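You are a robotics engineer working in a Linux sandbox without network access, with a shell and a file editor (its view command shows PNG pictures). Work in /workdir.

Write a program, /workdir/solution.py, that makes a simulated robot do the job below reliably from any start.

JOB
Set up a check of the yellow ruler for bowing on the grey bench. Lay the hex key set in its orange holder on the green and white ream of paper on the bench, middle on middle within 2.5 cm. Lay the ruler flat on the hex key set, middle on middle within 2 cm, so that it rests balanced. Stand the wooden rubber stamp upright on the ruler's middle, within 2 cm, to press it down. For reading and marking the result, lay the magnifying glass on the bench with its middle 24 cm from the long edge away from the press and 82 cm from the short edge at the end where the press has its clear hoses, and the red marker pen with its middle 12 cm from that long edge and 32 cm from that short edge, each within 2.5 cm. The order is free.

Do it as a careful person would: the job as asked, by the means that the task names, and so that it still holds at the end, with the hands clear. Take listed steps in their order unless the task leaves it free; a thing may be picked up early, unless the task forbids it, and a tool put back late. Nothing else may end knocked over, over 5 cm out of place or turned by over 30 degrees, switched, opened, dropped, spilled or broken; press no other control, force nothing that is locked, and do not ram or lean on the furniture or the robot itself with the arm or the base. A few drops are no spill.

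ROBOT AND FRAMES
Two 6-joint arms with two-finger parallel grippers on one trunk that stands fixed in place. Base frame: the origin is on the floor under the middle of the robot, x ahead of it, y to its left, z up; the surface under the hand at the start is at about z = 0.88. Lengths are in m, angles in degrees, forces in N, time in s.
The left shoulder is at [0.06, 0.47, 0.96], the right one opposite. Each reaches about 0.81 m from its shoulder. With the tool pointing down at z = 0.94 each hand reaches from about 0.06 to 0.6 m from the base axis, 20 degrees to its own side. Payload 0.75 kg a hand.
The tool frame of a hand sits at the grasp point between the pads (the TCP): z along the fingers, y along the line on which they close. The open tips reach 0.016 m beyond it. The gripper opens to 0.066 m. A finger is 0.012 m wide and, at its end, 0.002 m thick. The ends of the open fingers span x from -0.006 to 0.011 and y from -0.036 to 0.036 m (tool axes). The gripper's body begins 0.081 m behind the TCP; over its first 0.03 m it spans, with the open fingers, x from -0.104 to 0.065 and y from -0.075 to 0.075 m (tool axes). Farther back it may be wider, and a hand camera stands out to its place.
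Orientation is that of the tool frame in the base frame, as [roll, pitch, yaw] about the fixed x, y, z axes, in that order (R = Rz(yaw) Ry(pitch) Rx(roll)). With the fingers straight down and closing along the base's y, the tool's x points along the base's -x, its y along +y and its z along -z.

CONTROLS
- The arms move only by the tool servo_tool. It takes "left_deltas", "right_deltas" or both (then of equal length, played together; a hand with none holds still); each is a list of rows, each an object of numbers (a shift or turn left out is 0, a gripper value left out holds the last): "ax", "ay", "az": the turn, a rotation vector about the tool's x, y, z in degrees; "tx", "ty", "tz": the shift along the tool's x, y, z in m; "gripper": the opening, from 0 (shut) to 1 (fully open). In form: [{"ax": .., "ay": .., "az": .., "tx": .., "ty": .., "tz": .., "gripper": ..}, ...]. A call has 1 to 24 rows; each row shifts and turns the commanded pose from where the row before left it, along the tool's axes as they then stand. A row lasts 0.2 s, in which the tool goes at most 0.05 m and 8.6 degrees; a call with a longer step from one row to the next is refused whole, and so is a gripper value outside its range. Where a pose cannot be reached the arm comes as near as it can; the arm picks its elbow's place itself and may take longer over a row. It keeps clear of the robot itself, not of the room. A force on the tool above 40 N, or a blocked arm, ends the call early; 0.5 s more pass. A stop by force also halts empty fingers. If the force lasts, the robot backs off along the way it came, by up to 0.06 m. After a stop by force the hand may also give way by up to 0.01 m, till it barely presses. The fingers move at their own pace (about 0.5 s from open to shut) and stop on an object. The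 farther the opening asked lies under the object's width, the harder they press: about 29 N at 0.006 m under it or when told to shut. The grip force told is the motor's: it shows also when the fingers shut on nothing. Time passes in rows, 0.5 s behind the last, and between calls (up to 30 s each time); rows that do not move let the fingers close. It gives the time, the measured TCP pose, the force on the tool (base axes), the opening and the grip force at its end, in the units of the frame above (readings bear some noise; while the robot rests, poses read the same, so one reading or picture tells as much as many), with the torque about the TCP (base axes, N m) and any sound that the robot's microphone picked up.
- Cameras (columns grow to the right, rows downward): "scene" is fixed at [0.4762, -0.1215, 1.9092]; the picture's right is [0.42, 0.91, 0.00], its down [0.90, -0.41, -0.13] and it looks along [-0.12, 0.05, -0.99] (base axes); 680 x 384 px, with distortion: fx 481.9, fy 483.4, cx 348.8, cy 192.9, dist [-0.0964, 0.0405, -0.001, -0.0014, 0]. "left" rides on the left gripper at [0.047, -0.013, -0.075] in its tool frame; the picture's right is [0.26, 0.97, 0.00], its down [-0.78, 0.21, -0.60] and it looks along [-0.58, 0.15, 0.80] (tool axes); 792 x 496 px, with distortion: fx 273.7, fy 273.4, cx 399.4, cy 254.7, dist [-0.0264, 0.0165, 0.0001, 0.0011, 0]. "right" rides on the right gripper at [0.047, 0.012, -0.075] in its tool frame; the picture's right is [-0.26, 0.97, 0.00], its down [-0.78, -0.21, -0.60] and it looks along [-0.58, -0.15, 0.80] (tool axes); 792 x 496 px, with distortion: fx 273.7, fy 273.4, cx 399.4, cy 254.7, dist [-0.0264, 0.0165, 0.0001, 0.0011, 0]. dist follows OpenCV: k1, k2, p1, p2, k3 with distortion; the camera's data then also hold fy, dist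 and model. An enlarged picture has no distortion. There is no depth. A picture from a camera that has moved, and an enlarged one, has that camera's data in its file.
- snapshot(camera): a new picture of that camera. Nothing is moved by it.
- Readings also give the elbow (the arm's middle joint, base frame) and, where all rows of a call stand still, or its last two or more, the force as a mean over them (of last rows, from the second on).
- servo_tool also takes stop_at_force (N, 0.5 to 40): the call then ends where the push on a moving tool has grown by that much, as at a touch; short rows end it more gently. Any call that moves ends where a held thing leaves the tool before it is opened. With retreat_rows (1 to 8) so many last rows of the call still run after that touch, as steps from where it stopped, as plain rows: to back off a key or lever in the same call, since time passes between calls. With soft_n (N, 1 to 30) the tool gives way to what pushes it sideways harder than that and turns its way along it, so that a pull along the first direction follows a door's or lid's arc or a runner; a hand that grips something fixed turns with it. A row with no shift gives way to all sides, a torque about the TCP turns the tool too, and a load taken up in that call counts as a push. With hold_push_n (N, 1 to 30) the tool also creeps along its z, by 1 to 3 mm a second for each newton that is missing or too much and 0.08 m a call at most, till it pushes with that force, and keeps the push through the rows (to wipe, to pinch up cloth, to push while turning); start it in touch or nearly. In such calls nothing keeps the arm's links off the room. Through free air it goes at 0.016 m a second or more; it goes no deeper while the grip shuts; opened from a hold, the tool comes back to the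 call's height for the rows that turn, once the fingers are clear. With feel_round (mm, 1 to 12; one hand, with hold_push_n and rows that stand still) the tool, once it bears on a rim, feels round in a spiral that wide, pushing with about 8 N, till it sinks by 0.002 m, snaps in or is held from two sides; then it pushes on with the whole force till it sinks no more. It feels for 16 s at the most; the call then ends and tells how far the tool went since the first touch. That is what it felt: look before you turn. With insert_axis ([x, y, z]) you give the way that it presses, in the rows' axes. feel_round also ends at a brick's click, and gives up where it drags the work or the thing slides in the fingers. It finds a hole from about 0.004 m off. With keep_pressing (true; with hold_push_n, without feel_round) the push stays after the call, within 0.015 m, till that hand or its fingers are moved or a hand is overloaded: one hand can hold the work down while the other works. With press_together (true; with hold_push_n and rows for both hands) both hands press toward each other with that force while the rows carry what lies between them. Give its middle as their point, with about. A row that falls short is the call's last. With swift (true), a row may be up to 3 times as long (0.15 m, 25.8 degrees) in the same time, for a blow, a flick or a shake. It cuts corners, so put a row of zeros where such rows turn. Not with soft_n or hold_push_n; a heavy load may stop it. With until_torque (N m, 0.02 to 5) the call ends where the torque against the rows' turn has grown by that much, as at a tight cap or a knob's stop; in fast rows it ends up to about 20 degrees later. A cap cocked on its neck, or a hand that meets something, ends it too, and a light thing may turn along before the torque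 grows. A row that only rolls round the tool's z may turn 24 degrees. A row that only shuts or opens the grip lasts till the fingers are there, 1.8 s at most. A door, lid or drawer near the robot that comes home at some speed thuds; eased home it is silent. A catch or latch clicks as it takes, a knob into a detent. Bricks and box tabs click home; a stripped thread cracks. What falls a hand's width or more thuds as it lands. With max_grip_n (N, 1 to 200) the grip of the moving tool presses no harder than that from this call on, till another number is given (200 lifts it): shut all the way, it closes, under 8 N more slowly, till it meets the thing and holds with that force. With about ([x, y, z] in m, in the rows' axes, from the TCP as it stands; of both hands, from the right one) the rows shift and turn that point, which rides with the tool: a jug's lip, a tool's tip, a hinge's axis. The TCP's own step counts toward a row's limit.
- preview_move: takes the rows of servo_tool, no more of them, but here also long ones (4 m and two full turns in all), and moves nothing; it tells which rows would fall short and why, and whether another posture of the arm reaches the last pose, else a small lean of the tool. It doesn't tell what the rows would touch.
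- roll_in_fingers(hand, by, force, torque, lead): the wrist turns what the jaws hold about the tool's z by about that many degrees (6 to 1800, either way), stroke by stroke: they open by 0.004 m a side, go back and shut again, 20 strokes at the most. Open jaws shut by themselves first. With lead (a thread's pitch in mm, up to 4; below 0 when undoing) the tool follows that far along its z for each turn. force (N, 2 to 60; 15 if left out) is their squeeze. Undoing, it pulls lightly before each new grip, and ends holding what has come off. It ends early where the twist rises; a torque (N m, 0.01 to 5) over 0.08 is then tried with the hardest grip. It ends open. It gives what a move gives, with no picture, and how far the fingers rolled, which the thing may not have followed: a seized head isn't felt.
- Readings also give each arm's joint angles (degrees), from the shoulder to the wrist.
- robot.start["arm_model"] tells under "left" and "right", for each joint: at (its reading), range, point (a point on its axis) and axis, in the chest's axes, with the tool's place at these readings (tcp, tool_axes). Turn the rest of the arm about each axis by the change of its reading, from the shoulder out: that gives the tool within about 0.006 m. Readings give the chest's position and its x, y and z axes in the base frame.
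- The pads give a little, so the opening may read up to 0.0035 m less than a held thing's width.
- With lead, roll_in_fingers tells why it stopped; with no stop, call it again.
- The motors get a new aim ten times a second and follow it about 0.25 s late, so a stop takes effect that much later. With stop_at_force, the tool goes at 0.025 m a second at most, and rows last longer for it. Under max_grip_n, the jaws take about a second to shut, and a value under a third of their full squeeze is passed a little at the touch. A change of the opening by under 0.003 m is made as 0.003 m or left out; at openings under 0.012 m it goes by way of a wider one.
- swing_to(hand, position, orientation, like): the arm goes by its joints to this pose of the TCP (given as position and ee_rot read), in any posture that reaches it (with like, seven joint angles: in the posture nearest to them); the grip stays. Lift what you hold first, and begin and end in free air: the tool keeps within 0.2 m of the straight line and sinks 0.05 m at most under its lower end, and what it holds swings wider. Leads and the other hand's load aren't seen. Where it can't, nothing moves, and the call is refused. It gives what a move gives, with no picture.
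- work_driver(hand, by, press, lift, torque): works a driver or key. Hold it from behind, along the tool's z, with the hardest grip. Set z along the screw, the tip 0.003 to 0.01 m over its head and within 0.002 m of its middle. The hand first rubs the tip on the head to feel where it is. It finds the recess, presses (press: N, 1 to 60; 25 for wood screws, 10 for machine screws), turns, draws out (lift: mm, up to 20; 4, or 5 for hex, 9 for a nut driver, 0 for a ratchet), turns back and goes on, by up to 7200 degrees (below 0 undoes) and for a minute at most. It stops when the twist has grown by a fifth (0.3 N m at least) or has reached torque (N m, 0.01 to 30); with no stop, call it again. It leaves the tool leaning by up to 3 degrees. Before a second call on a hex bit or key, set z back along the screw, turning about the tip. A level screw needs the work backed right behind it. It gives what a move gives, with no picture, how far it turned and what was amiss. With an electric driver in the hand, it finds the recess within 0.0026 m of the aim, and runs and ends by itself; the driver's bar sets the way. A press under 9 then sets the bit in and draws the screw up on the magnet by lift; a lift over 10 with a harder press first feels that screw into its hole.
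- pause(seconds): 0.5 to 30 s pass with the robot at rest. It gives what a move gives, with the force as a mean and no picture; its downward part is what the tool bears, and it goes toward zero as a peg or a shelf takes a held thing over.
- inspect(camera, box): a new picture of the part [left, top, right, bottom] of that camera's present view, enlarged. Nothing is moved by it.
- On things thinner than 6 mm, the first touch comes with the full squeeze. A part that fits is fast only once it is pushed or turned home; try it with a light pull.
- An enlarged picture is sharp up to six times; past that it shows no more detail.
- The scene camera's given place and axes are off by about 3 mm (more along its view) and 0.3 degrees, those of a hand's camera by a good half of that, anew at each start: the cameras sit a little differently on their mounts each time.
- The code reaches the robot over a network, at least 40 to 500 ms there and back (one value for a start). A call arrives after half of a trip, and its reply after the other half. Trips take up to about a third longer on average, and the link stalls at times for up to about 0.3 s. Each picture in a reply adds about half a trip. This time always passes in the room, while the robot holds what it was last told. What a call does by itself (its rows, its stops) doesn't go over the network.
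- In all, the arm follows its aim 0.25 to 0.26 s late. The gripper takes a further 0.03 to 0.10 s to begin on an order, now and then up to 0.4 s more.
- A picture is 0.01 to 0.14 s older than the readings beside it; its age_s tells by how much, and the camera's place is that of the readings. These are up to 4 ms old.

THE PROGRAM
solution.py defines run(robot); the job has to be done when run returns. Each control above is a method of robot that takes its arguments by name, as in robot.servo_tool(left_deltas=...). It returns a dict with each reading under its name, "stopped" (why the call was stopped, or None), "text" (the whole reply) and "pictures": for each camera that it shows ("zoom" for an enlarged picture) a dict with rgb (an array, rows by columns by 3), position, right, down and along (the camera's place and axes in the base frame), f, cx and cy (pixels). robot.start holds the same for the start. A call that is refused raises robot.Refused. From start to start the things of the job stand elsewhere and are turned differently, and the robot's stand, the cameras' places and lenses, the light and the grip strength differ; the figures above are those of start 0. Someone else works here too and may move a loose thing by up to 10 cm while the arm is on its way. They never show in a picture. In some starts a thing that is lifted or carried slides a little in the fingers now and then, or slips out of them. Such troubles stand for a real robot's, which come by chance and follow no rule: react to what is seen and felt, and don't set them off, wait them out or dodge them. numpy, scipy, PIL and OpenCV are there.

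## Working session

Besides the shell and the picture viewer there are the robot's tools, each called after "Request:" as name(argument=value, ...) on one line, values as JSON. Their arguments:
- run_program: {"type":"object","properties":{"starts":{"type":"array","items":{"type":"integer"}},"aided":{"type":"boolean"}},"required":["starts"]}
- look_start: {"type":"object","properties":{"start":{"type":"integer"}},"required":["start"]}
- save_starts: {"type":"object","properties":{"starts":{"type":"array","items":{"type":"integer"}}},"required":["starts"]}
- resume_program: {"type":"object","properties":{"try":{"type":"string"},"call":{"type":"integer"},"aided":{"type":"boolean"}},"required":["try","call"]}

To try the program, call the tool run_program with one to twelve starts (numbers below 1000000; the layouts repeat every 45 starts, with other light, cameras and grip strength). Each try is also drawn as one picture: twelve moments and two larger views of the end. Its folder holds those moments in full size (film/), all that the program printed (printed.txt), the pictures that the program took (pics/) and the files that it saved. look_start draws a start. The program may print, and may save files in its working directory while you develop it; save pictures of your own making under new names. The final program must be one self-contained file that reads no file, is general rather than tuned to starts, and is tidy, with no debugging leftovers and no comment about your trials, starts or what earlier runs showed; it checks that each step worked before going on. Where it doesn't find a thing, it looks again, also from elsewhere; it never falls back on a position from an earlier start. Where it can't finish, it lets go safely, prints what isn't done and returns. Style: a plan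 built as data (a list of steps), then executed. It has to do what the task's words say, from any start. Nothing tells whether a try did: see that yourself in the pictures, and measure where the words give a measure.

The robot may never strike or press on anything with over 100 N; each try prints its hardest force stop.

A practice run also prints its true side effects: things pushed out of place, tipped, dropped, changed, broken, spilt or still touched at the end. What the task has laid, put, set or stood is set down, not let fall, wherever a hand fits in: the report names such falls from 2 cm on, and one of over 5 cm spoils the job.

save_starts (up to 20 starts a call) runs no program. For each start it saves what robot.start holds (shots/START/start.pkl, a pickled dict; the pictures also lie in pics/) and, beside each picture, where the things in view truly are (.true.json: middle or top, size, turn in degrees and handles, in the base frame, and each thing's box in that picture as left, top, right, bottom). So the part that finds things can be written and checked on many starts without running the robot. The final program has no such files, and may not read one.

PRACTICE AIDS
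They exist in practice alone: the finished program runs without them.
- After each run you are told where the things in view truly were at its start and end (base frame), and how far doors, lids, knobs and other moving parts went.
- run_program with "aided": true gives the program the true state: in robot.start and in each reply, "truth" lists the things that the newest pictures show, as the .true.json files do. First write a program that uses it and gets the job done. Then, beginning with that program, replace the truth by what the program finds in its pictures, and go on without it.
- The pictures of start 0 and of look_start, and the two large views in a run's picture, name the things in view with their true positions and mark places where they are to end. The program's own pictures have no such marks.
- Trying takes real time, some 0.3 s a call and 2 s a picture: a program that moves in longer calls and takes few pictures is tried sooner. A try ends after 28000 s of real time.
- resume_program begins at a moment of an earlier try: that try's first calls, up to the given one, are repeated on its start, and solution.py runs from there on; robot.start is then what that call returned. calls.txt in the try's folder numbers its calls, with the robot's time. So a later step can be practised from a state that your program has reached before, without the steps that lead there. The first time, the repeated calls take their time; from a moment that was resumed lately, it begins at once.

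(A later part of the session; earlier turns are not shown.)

```bash
cd /workdir; wc -l src/*.py; cat src/g_job.py
```

```text
   88 src/a_geometry.py
  202 src/b_things.py
  210 src/c_vision.py
  277 src/d_scene.py
  239 src/e_arm.py
  203 src/f_planner.py
  538 src/g_job.py
 1757 total

# ------------------------------------------------------------------------------------- the job

# A step lays a thing on another thing, or at distances from the bench's long and short edge.  It counts as
# done within the first distance (a good part of what is allowed), and may aim off by the second for room or reach.
Step = namedtuple("Step", "name onto within leeway")
PLAN = [
    Step(HEX, REAM, 0.019, 0.012),
    Step(MARKER, (0.12, 0.32), 0.021, 0.018),
    Step(RULER, HEX, 0.011, 0.0),
    Step(STAMP, RULER, 0.011, 0.0),
    Step(GLASS, (0.24, 0.82), 0.021, 0.018),
]
EASY, HARD, DETOUR = 5.0, 12.0, 4.0
MOST_TRIES, MOST_DEAD_ENDS, MOST_REAM_SHIFT = 32, 3, 0.03
OVER_LOOSE_THINGS = BENCH_Z + SHAPES[STAMP].size[2] - 0.005
YAWS = DEG * np.arange(0, 360, 10)
Load = namedtuple("Load", "arm name grasp")


def crossing_costs(ruler_yaws, hex_yaws):
    """The ruler lies safest across both rails of the key holder."""
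    angle = np.abs(wrapped(ruler_yaws - hex_yaws, np.pi))
    return np.where(angle > 28 * DEG, excess(65 * DEG - angle, 22 * DEG), np.inf)


class Job:
    def __init__(self, robot):
        self.scene = Scene(robot)
        self.arms = [Arm(robot, "left"), Arm(robot, "right")]
        self.load, self.alarms, self.failures, self.fallen = None, [], [], set()
        self.ream_shift, self.dead_ends = 0.0, 0

    # ---- seeing

    def missing(self):
        return [name for name in SHAPES if name not in self.scene.things and not (self.load and name == self.load.name)]

    def survey(self):
        """Brings the scene up to date, with the hand cameras too where the scene camera doesn't suffice."""
        scene = self.scene
        scene.look(self.blockers(self.load.arm) if self.load else [])
        overview = scene.view
        if scene.edges is None:
            scene.measure_bench()
        scene.update([name for name in SHAPES if not (self.load and name == self.load.name)])
        if not scene.cards:
            scene.find_cards()
        for arm in self.arms if not self.load else ():
            for lookout in arm.lookouts:
                if not self.missing():
                    break
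                self.travel(arm, lookout)
                scene.take_view(self.look(arm), arm.hand)
                for name in self.missing():
                    scene.search(name)
            self.park(arm)
        if self.missing():
            print("Not to be seen: " + ", ".join(self.missing()) + ".")
        elif not scene.clutter and not self.load:
            scene.find_clutter(overview)

    def look(self, arm):
        """Matches the hand camera to the scene, where it shows enough of it, and learns the arm's errors
        from that.  Returns the view."""
        scene, view = self.scene, arm.picture()
        if self.load:
            view.blockers.append(self.held())
        view.balance(scene.on_bench, scene.others())
        effects = arm.expect(arm.joints, view.eye)
        spread, start, blockers = effects @ arm.spread @ effects.T, view.pose, view.blockers
        doubt = np.sqrt(np.trace(spread[:3, :3])) / (view.eye[2] - BENCH_Z) + np.sqrt(np.trace(spread[3:, 3:]))
        information, share = fit_camera(view, [*scene.things.values(), *scene.cards], spread,
                                        int(np.clip(2 * doubt * view.focal[0], 20, 60)))
        if share > (0.4 if arm.calibrated else 0.65):
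            arm.learn(effects, twist_between(start, view.pose), information)
        else:
            view.pose, view.blockers = start, blockers
        return view

    def calibrate(self, arm):
        for lookout in arm.lookouts:
            if not arm.calibrated:
                self.travel(arm, lookout)
                self.look(arm)
        if not arm.calibrated:
            raise Trouble(f"the {arm.hand} camera doesn't show the things where they were")

    def look_at(self, arm, name):
        """Looks from the hand, and brings that thing's pose up to date.  Returns the view."""
        view, scene = self.look(arm), self.scene
        if name and agreement(view, scene.things[name], scene.others(name)) is not None:
            thing = Thing(SHAPES[name], scene.things[name].pose)
            spread = resting_spread(0.004, 0.05) if thing.is_level() else LOOSE_SPREAD
            if fit_thing(view, thing, scene.others(name), spread, 14) > 0.4:
                scene.things[name] = thing
            else:
                self.raise_alarm(name)
        return view

    def check_scene(self, arm):
        self.scene.look(self.blockers(arm))
        for name in self.scene.things:
            if self.scene.has_moved(name):
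                self.raise_alarm(name)

    def raise_alarm(self, name):
        """The thing seems to have moved.  That is let pass only if it was found at this very place again."""
        pose = self.scene.things[name].pose
        if not any(key == name and apart(pose, earlier) < 0.006 for key, earlier in self.alarms):
            self.alarms.append((name, pose))
            self.scene.unsure.add(name)
            raise Trouble(f"the {name} is not where it was")

    def blockers(self, arm):
        return [arm.bulk(), self.held()] if self.load else [arm.bulk()]

    def held(self):
        return Thing(SHAPES[self.load.name], self.load.arm.pose @ inverse(self.load.grasp))

    def look_at_load(self, view):
        """Finds how the thing sits in the fingers now."""
        arm, name, grasp = self.load
        thing = view.blockers.pop()
        axes = np.kron(np.eye(2), arm.pose[:3, :3])
        spread = axes @ np.diag([0.008, 0.002, 0.006, 0.01, 0.08, 0.02]) ** 2 @ axes.T
        best = 0.5
        for slide, swing in ((0, 0), (0.006, 0), (0.012, 0), (0, 15), (0, -15), (0, 30), (0, -30)):
            hand = shifted(arm.pose @ pose_of(0 * UP, turn_about(1, swing * DEG)), -slide * UP)
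            slid = Thing(thing.shape, hand @ inverse(grasp))
            share = fit_thing(view, slid, [], spread, 30) if best < 0.9 else 0
            if share > best:
                best, self.load = share + 0.1, Load(arm, name, inverse(slid.pose) @ arm.pose)

    # ---- choosing

    def goal(self, step):
        """The place for the thing's middle, and the level of what it rests on there."""
        if step.onto in SHAPES:
            base = self.scene.things[step.onto]
            return base.pose[:2, 3], base.top()
        return self.scene.bench_place(*step.onto), BENCH_Z

    def is_done(self, step):
        things = self.scene.things
        if step.name not in things or step.name in self.fallen or not self.is_ready(step):
            return False
        (place, level), thing = self.goal(step), things[step.name]
        return (np.linalg.norm(thing.pose[:2, 3] - place) < step.within and abs(thing.bottom() - level) < 0.0025
                and thing.pose[2, 2] > 0.99)

    def is_ready(self, step):
        if step.onto in SHAPES and step.onto not in self.scene.things:
            return False
        return all(self.is_done(earlier) for earlier in PLAN if earlier.name == step.onto)

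    def penalties(self, arm, name, grasps):
        """Grasps like one that has failed cost more."""
        return sum(2 * np.exp(-(((grasps - failed.grasp) * (2, 2, 2, 30)) ** 2).sum((1, 2)))
                   for failed in self.failures if failed.arm is arm and failed.name == name)

    def takings(self, name, obstacles):
        """Each arm with its grasps and what they cost.  Closing fingertips should not scrape over a light thing."""
        if self.load and self.load.name == name:
            return [(self.load.arm, self.load.grasp[None], np.zeros(1))]
        start = self.scene.things[name].pose
        grasps, costs = grasps_of(name, start)
        tips = apply(shifted(start @ grasps, -0.007 * UP), finger_points(GRIPS[name].width + 0.01))
        costs += HARD * (room(tips, [thing for thing in obstacles if thing.shape is not SHAPES[REAM]]) < 0.002)
        return [(arm, grasps, costs + hold_costs(arm, name, grasps, start[None], obstacles)[:, 0]
                 + self.penalties(arm, name, grasps)) for arm in self.arms]

    def ends(self, step, obstacles):
        """Poses that would fulfil the step, with their costs."""
        (x, y), level = self.goal(step)
        square = heading(self.scene.things[REAM].pose)
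        rings = [(0, 0)] + [(radius, square + angle) for radius in np.arange(0.006, step.leeway + 1e-6, 0.006)
                            for angle in np.arange(0, 2 * np.pi - 1e-6, np.pi / (4 if radius < 0.01 else 6))]
        ring, yaw = grid(np.arange(len(rings)), square + YAWS).T
        radius, angle = np.array(rings)[ring.astype(int)].T
        poses = SHAPES[step.name].lying_at(x + radius * np.cos(angle), y + radius * np.sin(angle), yaw, level)
        costs = (radius / 0.008) ** 2 + lying_costs(step.name, poses, obstacles)
        if step.name == HEX:
            costs += (crossing_costs(YAWS, yaw[:, None]) + self.ruler_costs(x, y, level)).min(1)
        elif step.name == RULER:
            costs += crossing_costs(yaw, heading(self.scene.things[HEX].pose))
        elif step.name == STAMP:
            costs += 0.6 * np.sin(yaw - heading(self.scene.things[RULER].pose)) ** 2
        return poses, costs

    def ruler_costs(self, x, y, level):
        """How much harder than at the best it will be to lay the ruler on the hex key set there, for each yaw."""
        if RULER not in self.scene.things:
            return 0 * YAWS
        _, width, height = SHAPES[HEX].size
        stand = Thing(Shape((0, 0, 0), [turned(2, [(0, width / 2), (height, width / 2)], None)]), pose_of((x, y, level)))
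        poses, obstacles = SHAPES[RULER].lying_at(x + 0 * YAWS, y, YAWS, level + height), [self.scene.things[REAM], stand]
        grasps, costs = grasps_of(RULER)
        direct, relayed = (best_move(RULER, takings, poses, 0 * YAWS, obstacles)[1] for takings in (
            self.takings(RULER, obstacles), [(arm, grasps, costs + DETOUR) for arm in self.arms]))
        costs = np.minimum(np.minimum(direct, relayed), 50)
        return costs - costs.min()

    def spare_places(self, name, rest, obstacles):
        """Free poses in that rest on the bench and on the ream, with their costs."""
        x, y, yaw = grid(np.arange(0.28, 0.62, 0.04), np.arange(-0.5, 0.51, 0.05), YAWS[::2]).T
        ream, places = self.scene.things[REAM], np.c_[x, y, 0 * x]
        on_ream = (np.abs(apply(inverse(ream.pose), places)[:, :2]) < ream.shape.size[:2] / 2 - 0.045).all(1)
        on_ream &= name not in (MARKER, GLASS)
        poses = SHAPES[name].lying_at(x, y, yaw, np.where(on_ream, ream.top(), BENCH_Z), rest)
        poses = poses[self.scene.from_edges(apply(poses, SHAPES[name].corners)).min((1, 2)) > 0.01]
        costs = lying_costs(name, poses, obstacles)
        return poses[np.isfinite(costs)], costs[np.isfinite(costs)]

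    def direct_move(self, step, obstacles):
        return best_move(step.name, self.takings(step.name, obstacles), *self.ends(step, obstacles), obstacles)[0]

    def move_aside(self, name, obstacles, onward):
        """The best move to a spare place; onward gives the later cost of each.  A toppled thing may stay so."""
        shape, moves = SHAPES[name], []
        rest = shape.rest_near(self.held().pose if self.load else self.scene.things[name].pose)
        for rest in [rest] if rest is shape.rests[0] else [shape.rests[0], rest]:
            places, costs = self.spare_places(name, rest, obstacles)
            costs += DETOUR + onward(places)
            for arm, grasps, taking in self.takings(name, obstacles):
                stretch = excess(np.linalg.norm(places[:, :3, 3] - arm.shoulder, axis=1) - 0.52, 0.07)
                likely = np.argsort(costs + stretch)[:400]
                moves.append(best_move(name, [(arm, grasps, taking)], places[likely], costs[likely], obstacles)[0])
        return cheapest(moves)

    def relay_move(self, step, obstacles):
        """A move to where the other hand, or another grasp, can take the thing on."""
        ends = self.ends(step, obstacles)
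        return self.move_aside(step.name, obstacles,
                               lambda places: onward_costs(self.arms, step.name, places, obstacles, *ends))

    def clearing_move(self, name):
        """A move that only takes the thing, or the topmost one on it, away from the others."""
        scene = self.scene
        if name in scene.things:
            name = max([name, *scene.lying_on(name)], key=lambda key: scene.things[key].pose[2, 3])
        things = [thing for key, thing in scene.things.items() if key != REAM]
        goals = np.array([self.goal(step)[0] for step in PLAN if self.is_ready(step)])

        def crowding(places):
            gaps = np.linalg.norm(places[:, None, :2, 3] - goals, axis=-1).min(1)
            return excess(0.2 - gaps, 0.04) + sum(excess(0.15 - apart(places, thing.pose), 0.04) for thing in things)

        return self.move_aside(name, scene.others(name), crowding)

    def best_slide(self, name, presses, ends, end_costs):
        obstacles, moves = self.scene.others(name), []
        poses = np.array([self.scene.things[name].pose, *ends])
        for arm in self.arms:
            costs = hold_costs(arm, name, presses, poses, obstacles, shut=True)
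            costs = (costs[:, :1] + costs[:, 1:]) / 2 + end_costs + np.reshape(self.penalties(arm, name, presses), (-1, 1))
            row, column = np.unravel_index(costs.argmin(), costs.shape)
            moves.append(Move(costs.min(), arm, name, presses[row], ends[column], slides=True))
        return cheapest(moves)

    def dragging_move(self, name):
        """A drag by the thing's top to where the fingers fit round it.  The key holder tips off its side by that."""
        scene, thing, obstacles = self.scene, self.scene.things[name], self.scene.others(name)
        on_side = name == HEX and abs(thing.pose[2, 1]) > 0.7
        turn, length = grid(DEG * np.arange(90, 450, 180 if on_side else 45), (0.03, 0.055)).T
        shifts = turn_about(2, heading(thing.pose) + turn)[..., 0] * length[:, None]
        ends = shifted(thing.pose, shifts)
        x, y = ends[:, :2, 3].T
        level = scene.support_under(name, thing.pose[:3, 3])[0]
        after = thing.shape.lying_at(x, y, heading(thing.pose), level) if on_side else np.array(
            [thing.shape.levelled(end, level) for end in ends])
        gaps = np.array([room_beside(apply(shifted(thing.pose, share * shifts), thing.shape.skin), level + 0 * x, obstacles)
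                         for share in (0, 0.3, 0.6, 1)])
        free = ((gaps.min(0) > np.minimum(gaps[0], 0.004) - 0.002) & (scene.from_edges(ends[:, :3, 3]).min(1) > 0.04)
                & [scene.support_under(name, place)[0] == level for place in ends[:, :3, 3]])
        costs = 2 * DETOUR + length / 0.03 + onward_costs(self.arms, name, after, obstacles)
        return self.best_slide(name, presses_on(thing, name), ends, np.where(free, costs, np.inf))

    def room_making_move(self, step):
        """A short push on the ream, if it leaves no room at the step's place on the bench."""
        ream = self.scene.things[REAM]
        place = apply(inverse(ream.pose), np.array([(*self.goal(step)[0], BENCH_Z)]))[0, :2]
        gaps = np.abs(place) - ream.shape.size[:2] / 2
        side = gaps.argmax()
        length = min(0.02 - gaps[side], MOST_REAM_SHIFT - self.ream_shift)
        if step.onto in SHAPES or gaps[side] > 0.01 or length < 0.008:
            return NO_MOVE
        inward = turn_about(2, side * np.pi / 2 + (place[side] > 0) * np.pi)
        along, turn, lean = grid((0, -0.03, 0.03), DEG * np.arange(-30, 31, 15), DEG * np.array([30, 40])).T
        spots = np.c_[0 * along - ream.shape.size[side] / 2 - 0.012, along, 0 * along + 0.008]
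        presses = pose_of(0 * UP, inward) @ tips_at(spots, tool_turn(turn, lean))
        return self.best_slide(REAM, presses, [ream.pose @ pose_of(length * inward[:, 0])], 0)

    def next_move(self):
        """The first open step that is easy, else the least hard way on."""
        scene = self.scene
        if REAM not in scene.things:
            raise Trouble(f"nothing can be done without the {REAM}")
        steps = [step for step in PLAN if self.is_ready(step) and not self.is_done(step)
                 and (step.name == self.load.name if self.load else step.name in scene.things)]
        free = [step for step in steps if self.load or not scene.lying_on(step.name)]
        best = cheapest([self.room_making_move(step) for step in steps if not self.load])
        if best.cost < HARD:
            return best
        for step in free:
            best = cheapest([best, self.direct_move(step, scene.others(step.name))])
            if best.cost < EASY:
                return best
        best = cheapest([best] + [self.relay_move(step, scene.others(step.name)) for step in free])
        if best.cost > HARD and not self.load:
            best = cheapest([best] + [self.dragging_move(step.name) for step in free if all(
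                costs.min(initial=np.inf) > EASY for _, _, costs in self.takings(step.name, scene.others(step.name)))])
        if best is NO_MOVE:
            best = cheapest([self.clearing_move(name) for name in self.in_the_way(steps)])
        if best is NO_MOVE:
            self.fallen.clear()
            raise Trouble("no way was found to go on")
        return best

    def in_the_way(self, steps):
        """Things without which one of the steps could be done, or a thing could at least be taken."""
        scene = self.scene
        if self.load:
            return [self.load.name]

        def helps(name, step):
            obstacles = [thing for thing in scene.others(step.name) if thing is not scene.things[name]]
            return self.direct_move(step, obstacles) is not NO_MOVE or self.relay_move(step, obstacles) is not NO_MOVE

        return [name for step in steps for name in scene.lying_on(step.name)] or [
            name for name in scene.things if name != REAM and any(name != step.name and helps(name, step) for step in steps)]

    # ---- moving

    def travel(self, arm, goal, floor=OVER_LOOSE_THINGS):
        points = finger_points(arm.width)
        if self.load:
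            points = np.vstack([points, apply(inverse(self.load.grasp), SHAPES[self.load.name].skin)])
        arm.trim = np.zeros(6)
        arm.follow(route(arm, goal, points, self.scene.others(), floor), 0.02 if self.load else 0.035)

    def park(self, arm):
        if apart(arm.chain(arm.joints)[0], arm.rest_pose) > 0.05:
            try:
                self.travel(arm, arm.rest_pose)
            except Trouble:
                arm.line_to(arm.pose @ pose_of(-0.1 * UP))
            arm.swing_to(arm.rest_pose)

    def hover(self, arm, tool):
        """Lines the hand up over that pose, at its present height if the arm reaches so far."""
        rises = np.linspace(arm.pose[2, 3] - tool[2, 3], 0, 20)
        reached = in_range(arm.joints_for(shifted(tool, rises[:, None] * UP)))
        arm.settle_at(shifted(tool, rises[reached.argmax()] * UP))

    def opening(self, name, tool):
        """Wide enough to be safe, with as much room outside the fingers as between them and the thing."""
        level = self.scene.things[name].bottom()
        gap = finger_room(tool[None], GRIPS[name].width, level, self.scene.others(name))[0] / 2
        return GRIPS[name].width + 2 * np.clip(gap, 0.0035, 0.011 if abs(tool[2, 1]) < 0.1 else 0.006)

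    def is_holding(self, within=0.007):
        return abs(self.load.arm.width - GRIPS[self.load.name].width + 0.001) < within

    def check_load(self, within=0.007):
        if not self.is_holding(within):
            raise Trouble(f"the {self.load.name} is not in the {self.load.arm.hand} hand as it should be")

    def tool_for(self, move, rise=0.0):
        return shifted(self.scene.things[move.name].pose @ move.grasp, rise * UP)

    def approach(self, move, opening, rise):
        """Brings the hand to that height over its grasp, checking on the way that all is still where it was.
        From here on the move counts as failed till it has worked."""
        arm = move.arm
        self.calibrate(arm)
        arm.grip(opening)
        for floor in (OVER_LOOSE_THINGS, BENCH_Z):
            self.travel(arm, self.tool_for(move, rise + 0.009), floor)
            self.check_scene(arm)
            self.look_at(arm, move.name)
        self.hover(arm, self.tool_for(move))
        self.failures.append(move)
        arm.sink_to(self.tool_for(move, rise))
        self.look_at(arm, move.name)
        self.hover(arm, self.tool_for(move))

    def feel_down(self, arm, tool, beyond):
        arm.sink_to(shifted(tool, 0.008 * UP))
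        self.hover(arm, tool)
        return arm.lower_till_touch(tool, beyond)

    def take(self, move):
        """The fingertips go down till they touch if they are meant to come close to the support, or if the thing
        is thin; where nothing is under a thin thing, that takes them a little past it."""
        arm, name, grasp = move.arm, move.name, move.grasp
        self.approach(move, self.opening(name, self.tool_for(move)), overlap(name) + 0.006)
        tool, thing = self.tool_for(move), self.scene.things[name]
        tips = apply(tool, finger_points(arm.width))
        gap = (tips[:, 2] - ground(tips, self.scene.others(name))).min()
        if gap > 0.003 and overlap(name) > 0.005:
            arm.sink_to(shifted(tool, 0.001 * UP))
            arm.settle_at(tool, 0.002)
        else:
            self.feel_down(arm, tool, 0.009 if gap < 0.003 else 0.006)
            arm.ease_off(0.001 * (overlap(name) > 0.005))
            if gap > 0.003:
                grasp = inverse(thing.pose) @ arm.pose
        arm.grip(0)
        self.load = Load(arm, name, grasp)
        self.check_load(0.0035)
        self.failures.pop()
        del self.scene.things[name]

    def slide(self, move):
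        """Drags a light thing by its top, or pushes the ream by its side."""
        arm, name, scene = move.arm, move.name, self.scene
        shift = (move.end - scene.things[name].pose)[:3, 3]
        self.approach(move, 0, 0.025 if name == REAM else 0.012)
        start, lead = self.tool_for(move), (name == REAM) * 0.008 * shift / np.linalg.norm(shift)
        if name == REAM:
            arm.sink_to(start)
            self.ream_shift, scene.cards = self.ream_shift + np.linalg.norm(shift), []
        elif self.feel_down(arm, start, 0.012):
            start = shifted(arm.pose, -0.004 * UP)
        else:
            raise Trouble(f"the {name} is not under the fingertips")
        scene.things[name] = Thing(SHAPES[name], move.end)
        scene.unsure.add(name)
        arm.push(start, shift + lead)
        arm.ease_off()
        arm.line_to(shifted(arm.pose, 0.02 * UP - lead))

    def lay(self, move):
        """Sets the load down till it touches, and takes the pressure off so that the opening fingers drag nothing."""
        arm, name, things = move.arm, move.name, self.scene.things
        level = Thing(SHAPES[name], move.end).bottom()
        base = next((key for key, thing in things.items() if abs(thing.top() - level) < 0.001), None)
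        relative = inverse(things[base].pose) @ move.end if base else None

        def tool(rise=0.0):
            """Where the hand is to be when the thing or the fingertips touch down, or so far above that."""
            pose = (things[base].pose @ relative if base else move.end) @ self.load.grasp
            return shifted(pose, (rise + max(0, level - apply(pose, finger_points(arm.width))[:, 2].min())) * UP)

        self.travel(arm, tool(0.02), BENCH_Z)
        self.check_scene(arm)
        for rise in (0.014, 0.008):
            self.check_load()
            self.look_at_load(self.look_at(arm, base))
            self.hover(arm, tool())
            arm.sink_to(tool(rise))
        self.hover(arm, tool())
        if not arm.lower_till_touch(tool(), 0.014):
            raise Trouble(f"the {name} doesn't touch down")
        arm.ease_off(0.0015 if name == RULER else 0.0005)
        self.check_load()
        self.fallen.discard(name)
        self.let_go(level)

    def let_go(self, level=None):
        """Opens the hand, notes the thing as lying below it (on that level, if known), and draws the fingers out."""
        (arm, name, _), held = self.load, self.held()
        level = level or self.scene.support_under(name, held.pose[:3, 3])[0]
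        self.scene.things[name] = Thing(held.shape, held.shape.levelled(held.pose, level))
        self.scene.unsure.add(name)
        self.load, arm.trim = None, np.zeros(6)
        arm.grip(min(self.opening(name, arm.pose), GRIPS[name].width + 0.012))
        arm.line_to(shifted(arm.pose, (overlap(name) + 0.01) * UP), 0.008)

    def recover(self):
        """After trouble, a hand that has lost its load opens, and one that has it leaves the scene camera's way.
        What has fallen has to be set down anew, wherever it has landed."""
        if not self.load:
            return
        arm, name, _ = self.load
        if name in self.scene.things:
            self.let_go()
        elif not self.is_holding():
            self.fallen.add(name)
            self.let_go()
        else:
            aside = (arm.pose[:3, 3] + (0.4, arm.shoulder[1], arm.pose[2, 3])) / 2
            self.travel(arm, pose_of(aside, arm.pose[:3, :3]), BENCH_Z)

    def make_move(self):
        """Looks at the bench and makes the next move.  Returns whether all was found done instead."""
        self.recover()
        for arm in self.arms:
            if not (self.load and self.load.arm is arm):
                self.park(arm)
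        self.dead_ends += 1
        self.survey()
        if all(self.is_done(step) for step in PLAN):
            return True
        move, self.dead_ends = self.next_move(), 0
        print(f"The {move.arm.hand} hand {'slides' if move.slides else 'carries'} the {move.name}.")
        if move.slides:
            self.slide(move)
        else:
            if not self.load:
                self.take(move)
            self.lay(move)
        return False

    def put_away(self):
        move = self.clearing_move(self.load.name)
        if move is not NO_MOVE:
            self.lay(move)

    def put_down_here(self):
        arm = self.load.arm
        arm.lower_till_touch(shifted(arm.pose, (BENCH_Z - self.held().bottom()) * UP), 0.01)
        self.let_go()

    def attempt(self, action, *arguments):
        try:
            return action(*arguments)
        except (Trouble, self.scene.robot.Refused) as trouble:
            print(f"Trouble: {trouble}.")

    def run(self):
        for arm in self.arms:
            self.attempt(arm.swing_to, arm.rest_pose)
        if any(self.attempt(self.make_move) for _ in range(MOST_TRIES) if self.dead_ends < MOST_DEAD_ENDS):
            print("All is done.")
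            return
        for action in (self.recover, self.put_away, self.put_down_here):
            if self.load:
                self.attempt(action)
        for arm in self.arms:
            self.attempt(self.park, arm)
        self.attempt(self.survey)
        print("Not done: " + (", ".join(step.name for step in PLAN if not self.is_done(step)) or "nothing") + ".")


def run(robot):
    Job(robot).run()
```

```bash
cd /workdir; cat src/a_geometry.py src/b_things.py
```

```text
"""Sets up a check of the ruler for bowing: hex key set on the ream, ruler on the hex key set,
stamp on the ruler, and the magnifying glass and the marker at their places on the bench.

The scene camera finds the things and the bench's edges.  Each hand camera is then matched to
that scene, which tells how far the arm truly is from its readings.  All places are in the base
frame as the scene camera sees it; lengths are in metres, angles in radians.
"""
from collections import namedtuple

import cv2
import numpy as np
from scipy.spatial import ConvexHull
from scipy.spatial.transform import Rotation

# ------------------------------------------------------------------------------------ geometry

DEG = np.pi / 180
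UP = np.array([0.0, 0.0, 1.0])
BENCH_Z = 0.88


class Trouble(Exception):
    """A step did not work out."""


def turn_about(axis, angle):
    """Rotation matrices about the x (0), y (1) or z (2) axis, for one angle or many."""
    angle = np.asarray(angle, float)
    i, j = (axis + 1) % 3, (axis + 2) % 3
    matrix = np.zeros(angle.shape + (3, 3))
    matrix[..., axis, axis] = 1
    matrix[..., i, i] = matrix[..., j, j] = np.cos(angle)
    matrix[..., j, i] = np.sin(angle)
    matrix[..., i, j] = -np.sin(angle)
    return matrix


def pose_of(position, rotation=np.eye(3)):
    """Poses are 4 x 4 matrices; leading axes broadcast."""
    position, rotation = np.asarray(position, float), np.asarray(rotation, float)
    pose = np.zeros(np.broadcast_shapes(position.shape[:-1], rotation.shape[:-2]) + (4, 4))
    pose[..., :3, :3], pose[..., :3, 3], pose[..., 3, 3] = rotation, position, 1
    return pose


def inverse(pose):
    back = np.swapaxes(pose[..., :3, :3], -1, -2)
    return pose_of(-(back @ pose[..., :3, 3:])[..., 0], back)


def apply(pose, points):
    return points @ np.swapaxes(pose[..., :3, :3], -1, -2) + pose[..., None, :3, 3]


def shifted(pose, shift):
    return pose_of(pose[..., :3, 3] + shift, pose[..., :3, :3])


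def twisted(pose, twist):
    """The pose shifted by twist[:3] and turned about its own origin by twist[3:], in base axes."""
    turn = Rotation.from_rotvec(twist[..., 3:].reshape(-1, 3)).as_matrix().reshape(twist.shape[:-1] + (3, 3))
    return pose_of(pose[..., :3, 3] + twist[..., :3], turn @ pose[..., :3, :3])


def twist_between(start, end):
    return np.r_[end[:3, 3] - start[:3, 3], Rotation.from_matrix(end[:3, :3] @ start[:3, :3].T).as_rotvec()]


def heading(pose):
    return np.arctan2(pose[..., 1, 0], pose[..., 0, 0])


def wrapped(angle, period=2 * np.pi):
    return (angle + period / 2) % period - period / 2


def apart(a, b):
    """Horizontal distance between two poses."""
    return np.linalg.norm(a[..., :2, 3] - b[..., :2, 3], axis=-1)


def cross_matrix(v):
    return np.cross(np.eye(3), v)


def grid(*axes):
    return np.stack(np.meshgrid(*axes, indexing="ij"), -1).reshape(-1, len(axes))


# -------------------------------------------------------------------------------------- things

class Solid:
    """A convex part: its faces for distances and hiding, its edges for outlines."""

    def __init__(self, corners, tint=None):
        hull = ConvexHull(corners)
        self.tint, self.corners = tint, corners[hull.vertices]
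        self.faces = np.unique(hull.equations.round(6), axis=0)
        edges = []
        for face, neighbours in enumerate(hull.neighbors):
            for k, other in enumerate(neighbours):
                normals = hull.equations[[face, other], :3]
                if other > face and normals[0] @ normals[1] < 0.9999:
                    edges.append([*corners[np.delete(hull.simplices[face], k)], *normals])
        self.edges = np.array(edges)

    def distance(self, points):
        return (points @ self.faces[:, :3].T + self.faces[:, 3]).max(-1)

    def entry(self, eye, points):
        """Where the rays from the eye (0) through the points (1) enter the part; infinite if they miss it."""
        start = self.faces[:, :3] @ eye + self.faces[:, 3]
        slope = (points - eye) @ self.faces[:, :3].T
        slope[np.abs(slope) < 1e-12] = 1e-12
        at = -start / slope
        enter = np.where(slope < 0, at, 0).max(1)
        leave = np.where(slope >= 0, at, np.inf).min(1)
        return np.where((enter < leave) & (leave > 0), enter, np.inf)

    def outline(self, eye):
        """Start, end and outward direction of the edges that bound the part as seen from the eye."""
        facing = np.einsum("ijk,ik->ij", self.edges[:, 2:], eye - self.edges[:, 0]) > 0
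        edges = self.edges[facing[:, 0] != facing[:, 1]]
        return edges[:, 0], edges[:, 1], edges[:, 2] + edges[:, 3]


class Patch:
    """A level patch of colour, given by its border, anticlockwise from above."""

    def __init__(self, border, height, tint):
        self.tint, self.corners = tint, np.c_[border, np.full(len(border), height)]

    def outline(self, eye):
        count = len(self.corners) - 1 if eye[2] > self.corners[0, 2] else 0
        start, end = self.corners[:count], self.corners[1:count + 1]
        return start, end, np.cross(end - start, UP)


def block(x, y, z, tint=None):
    return Solid(grid(x, y, z), tint)


def turned(axis, profile, tint, centre=(0, 0, 0), sides=16, squash=1.0):
    """A body of revolution about the x or z axis, from (place along the axis, radius) pairs."""
    angle = np.arange(sides) * 2 * np.pi / sides
    rings = [np.c_[np.full(sides, at), radius * np.cos(angle), squash * radius * np.sin(angle)]
             for at, radius in profile]
    return Solid(np.roll(np.vstack(rings), axis, 1) + centre, tint)


class Shape:
    """A kind of thing, with its long side along x and its middle at the origin.  Its rests are the ways
    it can lie on a level surface: as it should, or toppled."""

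    def __init__(self, size, solids, patches=(), toppled=()):
        self.size, self.solids, self.rests = np.array(size), solids, [np.eye(3), *toppled]
        self.seen = [part for part in (*solids, *patches) if part.tint]
        self.corners = np.vstack([part.corners for part in (*solids, *patches)])
        self.bounds = self.corners.min(0), self.corners.max(0)
        points = np.vstack([self.corners] + [
            np.linspace(start, end, int(np.linalg.norm(end - start) / 0.008) + 2)
            for solid in solids for start, end in solid.edges[:, :2]])
        points = points[np.argsort(-np.linalg.norm(points / (np.ptp(points, axis=0) + 1e-6), axis=1))]
        self.skin = points[np.unique(points // 0.012, axis=0, return_index=True)[1]]

    def lying_at(self, x, y, yaw, support=BENCH_Z, rest=np.eye(3)):
        height = support - (self.corners @ rest[2]).min()
        return pose_of(np.stack(np.broadcast_arrays(x, y, height), -1), turn_about(2, yaw) @ rest)

    def rest_near(self, pose):
        return max(self.rests, key=lambda rest: rest[2] @ pose[2, :3])

    def levelled(self, pose, support):
        rest = self.rest_near(pose)
        return self.lying_at(*pose[:2, 3], heading(pose[:3, :3] @ rest.T), support, rest)


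REAM, HEX, RULER = "ream of paper", "hex key set", "ruler"
STAMP, GLASS, MARKER = "rubber stamp", "magnifying glass", "marker pen"
SHAPES = {
    REAM: Shape((0.300, 0.212, 0.0525), [block((-0.15, 0.15), (-0.106, 0.106), (-0.02625, 0.02625))], [
        Patch([(0.003, 0.0135), (0.1485, 0.0135), (0.1485, 0.105), (-0.1485, 0.105), (-0.1485, 0.0135),
               (-0.0755, 0.0135), (-0.0755, 0.076), (0.003, 0.076), (0.003, 0.0135)], 0.02625, "green"),
        Patch([(-0.148, 0.01), (-0.148, -0.1045), (0.148, -0.1045), (0.148, 0.01)], 0.02625, "white")]),
    HEX: Shape((0.105, 0.036, 0.028), [
        block((-0.052, 0.052), (0.0125, 0.018), (-0.014, 0.014), "orange"),
        block((-0.052, 0.052), (-0.018, -0.0125), (-0.014, 0.014), "orange"),
        block((-0.051, 0.051), (-0.0165, 0.0165), (-0.0135, 0.0135))], toppled=[turn_about(0, 90 * DEG)]),
    RULER: Shape((0.312, 0.034, 0.003), [block((-0.156, 0.156), (-0.017, 0.017), (-0.0015, 0.0015), "yellow")]),
    STAMP: Shape((0.062, 0.032, 0.078), [
        Solid(np.vstack([grid((-0.0305, 0.0305), (-0.0128, 0.0128), (-0.036, -0.0235)),
                         grid((-0.0285, 0.0285), (-0.0148, 0.0148), (-0.036, -0.0235)),
                         grid((-0.0285, 0.0285), (-0.0128, 0.0128), [-0.0215])]), "wood"),
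        block((-0.027, 0.027), (-0.0152, 0.0152), (-0.039, -0.03)),
        turned(2, [(-0.0215, 0.008), (-0.003, 0.007)], "wood"),
        turned(2, [(-0.003, 0.007), (0.0125, 0.0132), (0.0195, 0.0154), (0.0255, 0.0157), (0.0313, 0.0135),
                   (0.0356, 0.0088), (0.039, 0.002)], "wood")],
        toppled=[turn_about(0, 90 * DEG), turn_about(1, 107 * DEG)]),
    GLASS: Shape((0.190, 0.083, 0.018), [
        turned(2, [(-0.005, 0.0415), (0.005, 0.0415)], "dark", (-0.0535, 0, 0), 24),
        turned(0, [(-0.013, 0.0085), (0.015, 0.0085)], "dark", squash=0.72),
        turned(0, [(0.015, 0.0085), (0.06, 0.0125), (0.084, 0.012), (0.092, 0.008), (0.095, 0.002)], "dark",
               squash=0.72)]),
    MARKER: Shape((0.135, 0.020, 0.018), [
        turned(0, [(-0.0675, 0.007), (-0.063, 0.0092), (-0.021, 0.0092)], "red"),
        turned(0, [(-0.018, 0.009), (0.0595, 0.009)], "white"),
        turned(0, [(0.0595, 0.0087), (0.0675, 0.0087)], "red")]),
}


class Thing:
    def __init__(self, shape, pose):
        self.shape, self.pose = shape, pose

    def distance(self, points):
        """How far the points lie outside it; only roughly where that is far."""
        local = (points - self.pose[:3, 3]) @ self.pose[:3, :3]
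        distance = np.maximum(self.shape.bounds[0] - local, local - self.shape.bounds[1]).max(-1)
        near = distance < 0.04
        distance[near] = np.maximum(distance[near], np.min([solid.distance(local[near])
                                                            for solid in self.shape.solids], 0))
        return distance

    def entry(self, eye, points, but=None):
        back = inverse(self.pose)
        eye, points = apply(back, eye[None])[0], apply(back, points)
        return np.min([np.full(len(points), np.inf)]
                      + [solid.entry(eye, points) for solid in self.shape.solids if solid is not but], 0)

    def surface(self, places, side=1):
        """Height of its top (side 1) or its underside (side -1) at those places; infinitely far where it isn't."""
        far = self.pose[:3, 3] + 100 * side * UP
        return far[2] - 100 * side * self.entry(far, np.c_[places[:, :2], np.full(len(places), self.pose[2, 3])])

    def underside(self):
        corners = apply(self.pose, self.shape.corners)
        places = grid(*(np.arange(corners[:, k].min(), corners[:, k].max(), 0.003) for k in (0, 1)))
        heights = self.surface(places, -1)
        return np.vstack([np.c_[places, heights][np.isfinite(heights)], corners[corners[:, 2].argmin()]])

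    def lies_on(self, other):
        """Whether it lies on the other, or closely over it."""
        underside = self.underside()
        return (np.abs(underside[:, 2] - other.surface(underside) - 0.012) < 0.018).sum() > 3

    def is_level(self):
        return self.shape.rest_near(self.pose)[2] @ self.pose[2, :3] > np.cos(1.5 * DEG)

    def top(self):
        return apply(self.pose, self.shape.corners)[:, 2].max()

    def bottom(self):
        return apply(self.pose, self.shape.corners)[:, 2].min()


def ground(places, things):
    """Height of the highest surface at those places."""
    return np.max([np.full(len(places), BENCH_Z)] + [thing.surface(places) for thing in things], 0)


def settled(shape, pose, supports):
    """The pose in which the thing comes to rest on the supports, with its middle staying over its place.
    If it is about to tip lengthwise, it does."""
    for _ in range(5):
        underside = Thing(shape, pose).underside()
        lifts = np.c_[underside[:, :2] - pose[:2, 3], ground(underside, supports) - underside[:, 2]]
        planes = ConvexHull(np.vstack([lifts, grid((-1, 1), (-1, 1), [-10])])).equations
        planes = planes[planes[:, 2] > 0.01]
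        planes /= -planes[:, 2:3]
        slopes = planes[:, :2] @ pose[:2, 0] + pose[2, 0]
        rise_x, rise_y, _, lift = planes[(planes[:, 3] - 0.006 * np.abs(slopes)).argmin()]
        pose = twisted(pose, np.r_[0, 0, lift, np.clip(np.arctan((rise_y, -rise_x)), -0.5, 0.5), 0])
    return pose


FULL_OPENING = 0.066
TIP = 0.016
# Sections of a finger: how far behind the tip, inner face, outer face, least x, greatest x.
FINGER_BULK = [(0.000, 0.000, 0.002, -0.004, 0.008), (0.055, 0.006, 0.025, -0.020, 0.026),
               (0.070, 0.008, 0.028, -0.024, 0.032), (0.097, 0.008, 0.028, -0.020, 0.022)]
FINGER_AS_SEEN = [(0.000, -0.0004, 0.0022, -0.001, 0.0086), (0.025, 0.0022, 0.0136, -0.0101, 0.0134),
                  (0.070, 0.0068, 0.0342, -0.0266, 0.0221)]


def fingers(sections, opening, margin=0.0, tint=None):
    """That part of both fingers in the tool frame, grown by the margin."""
    corners = np.vstack([
        grid((low - margin, high + margin), (inner - margin, outer + margin), [TIP - back + margin * (back == 0)])
        for back, inner, outer, low, high in sections]) + (0, opening / 2, 0)
    return [Solid(corners, tint), Solid(corners * (1, -1, 1), tint)]
```

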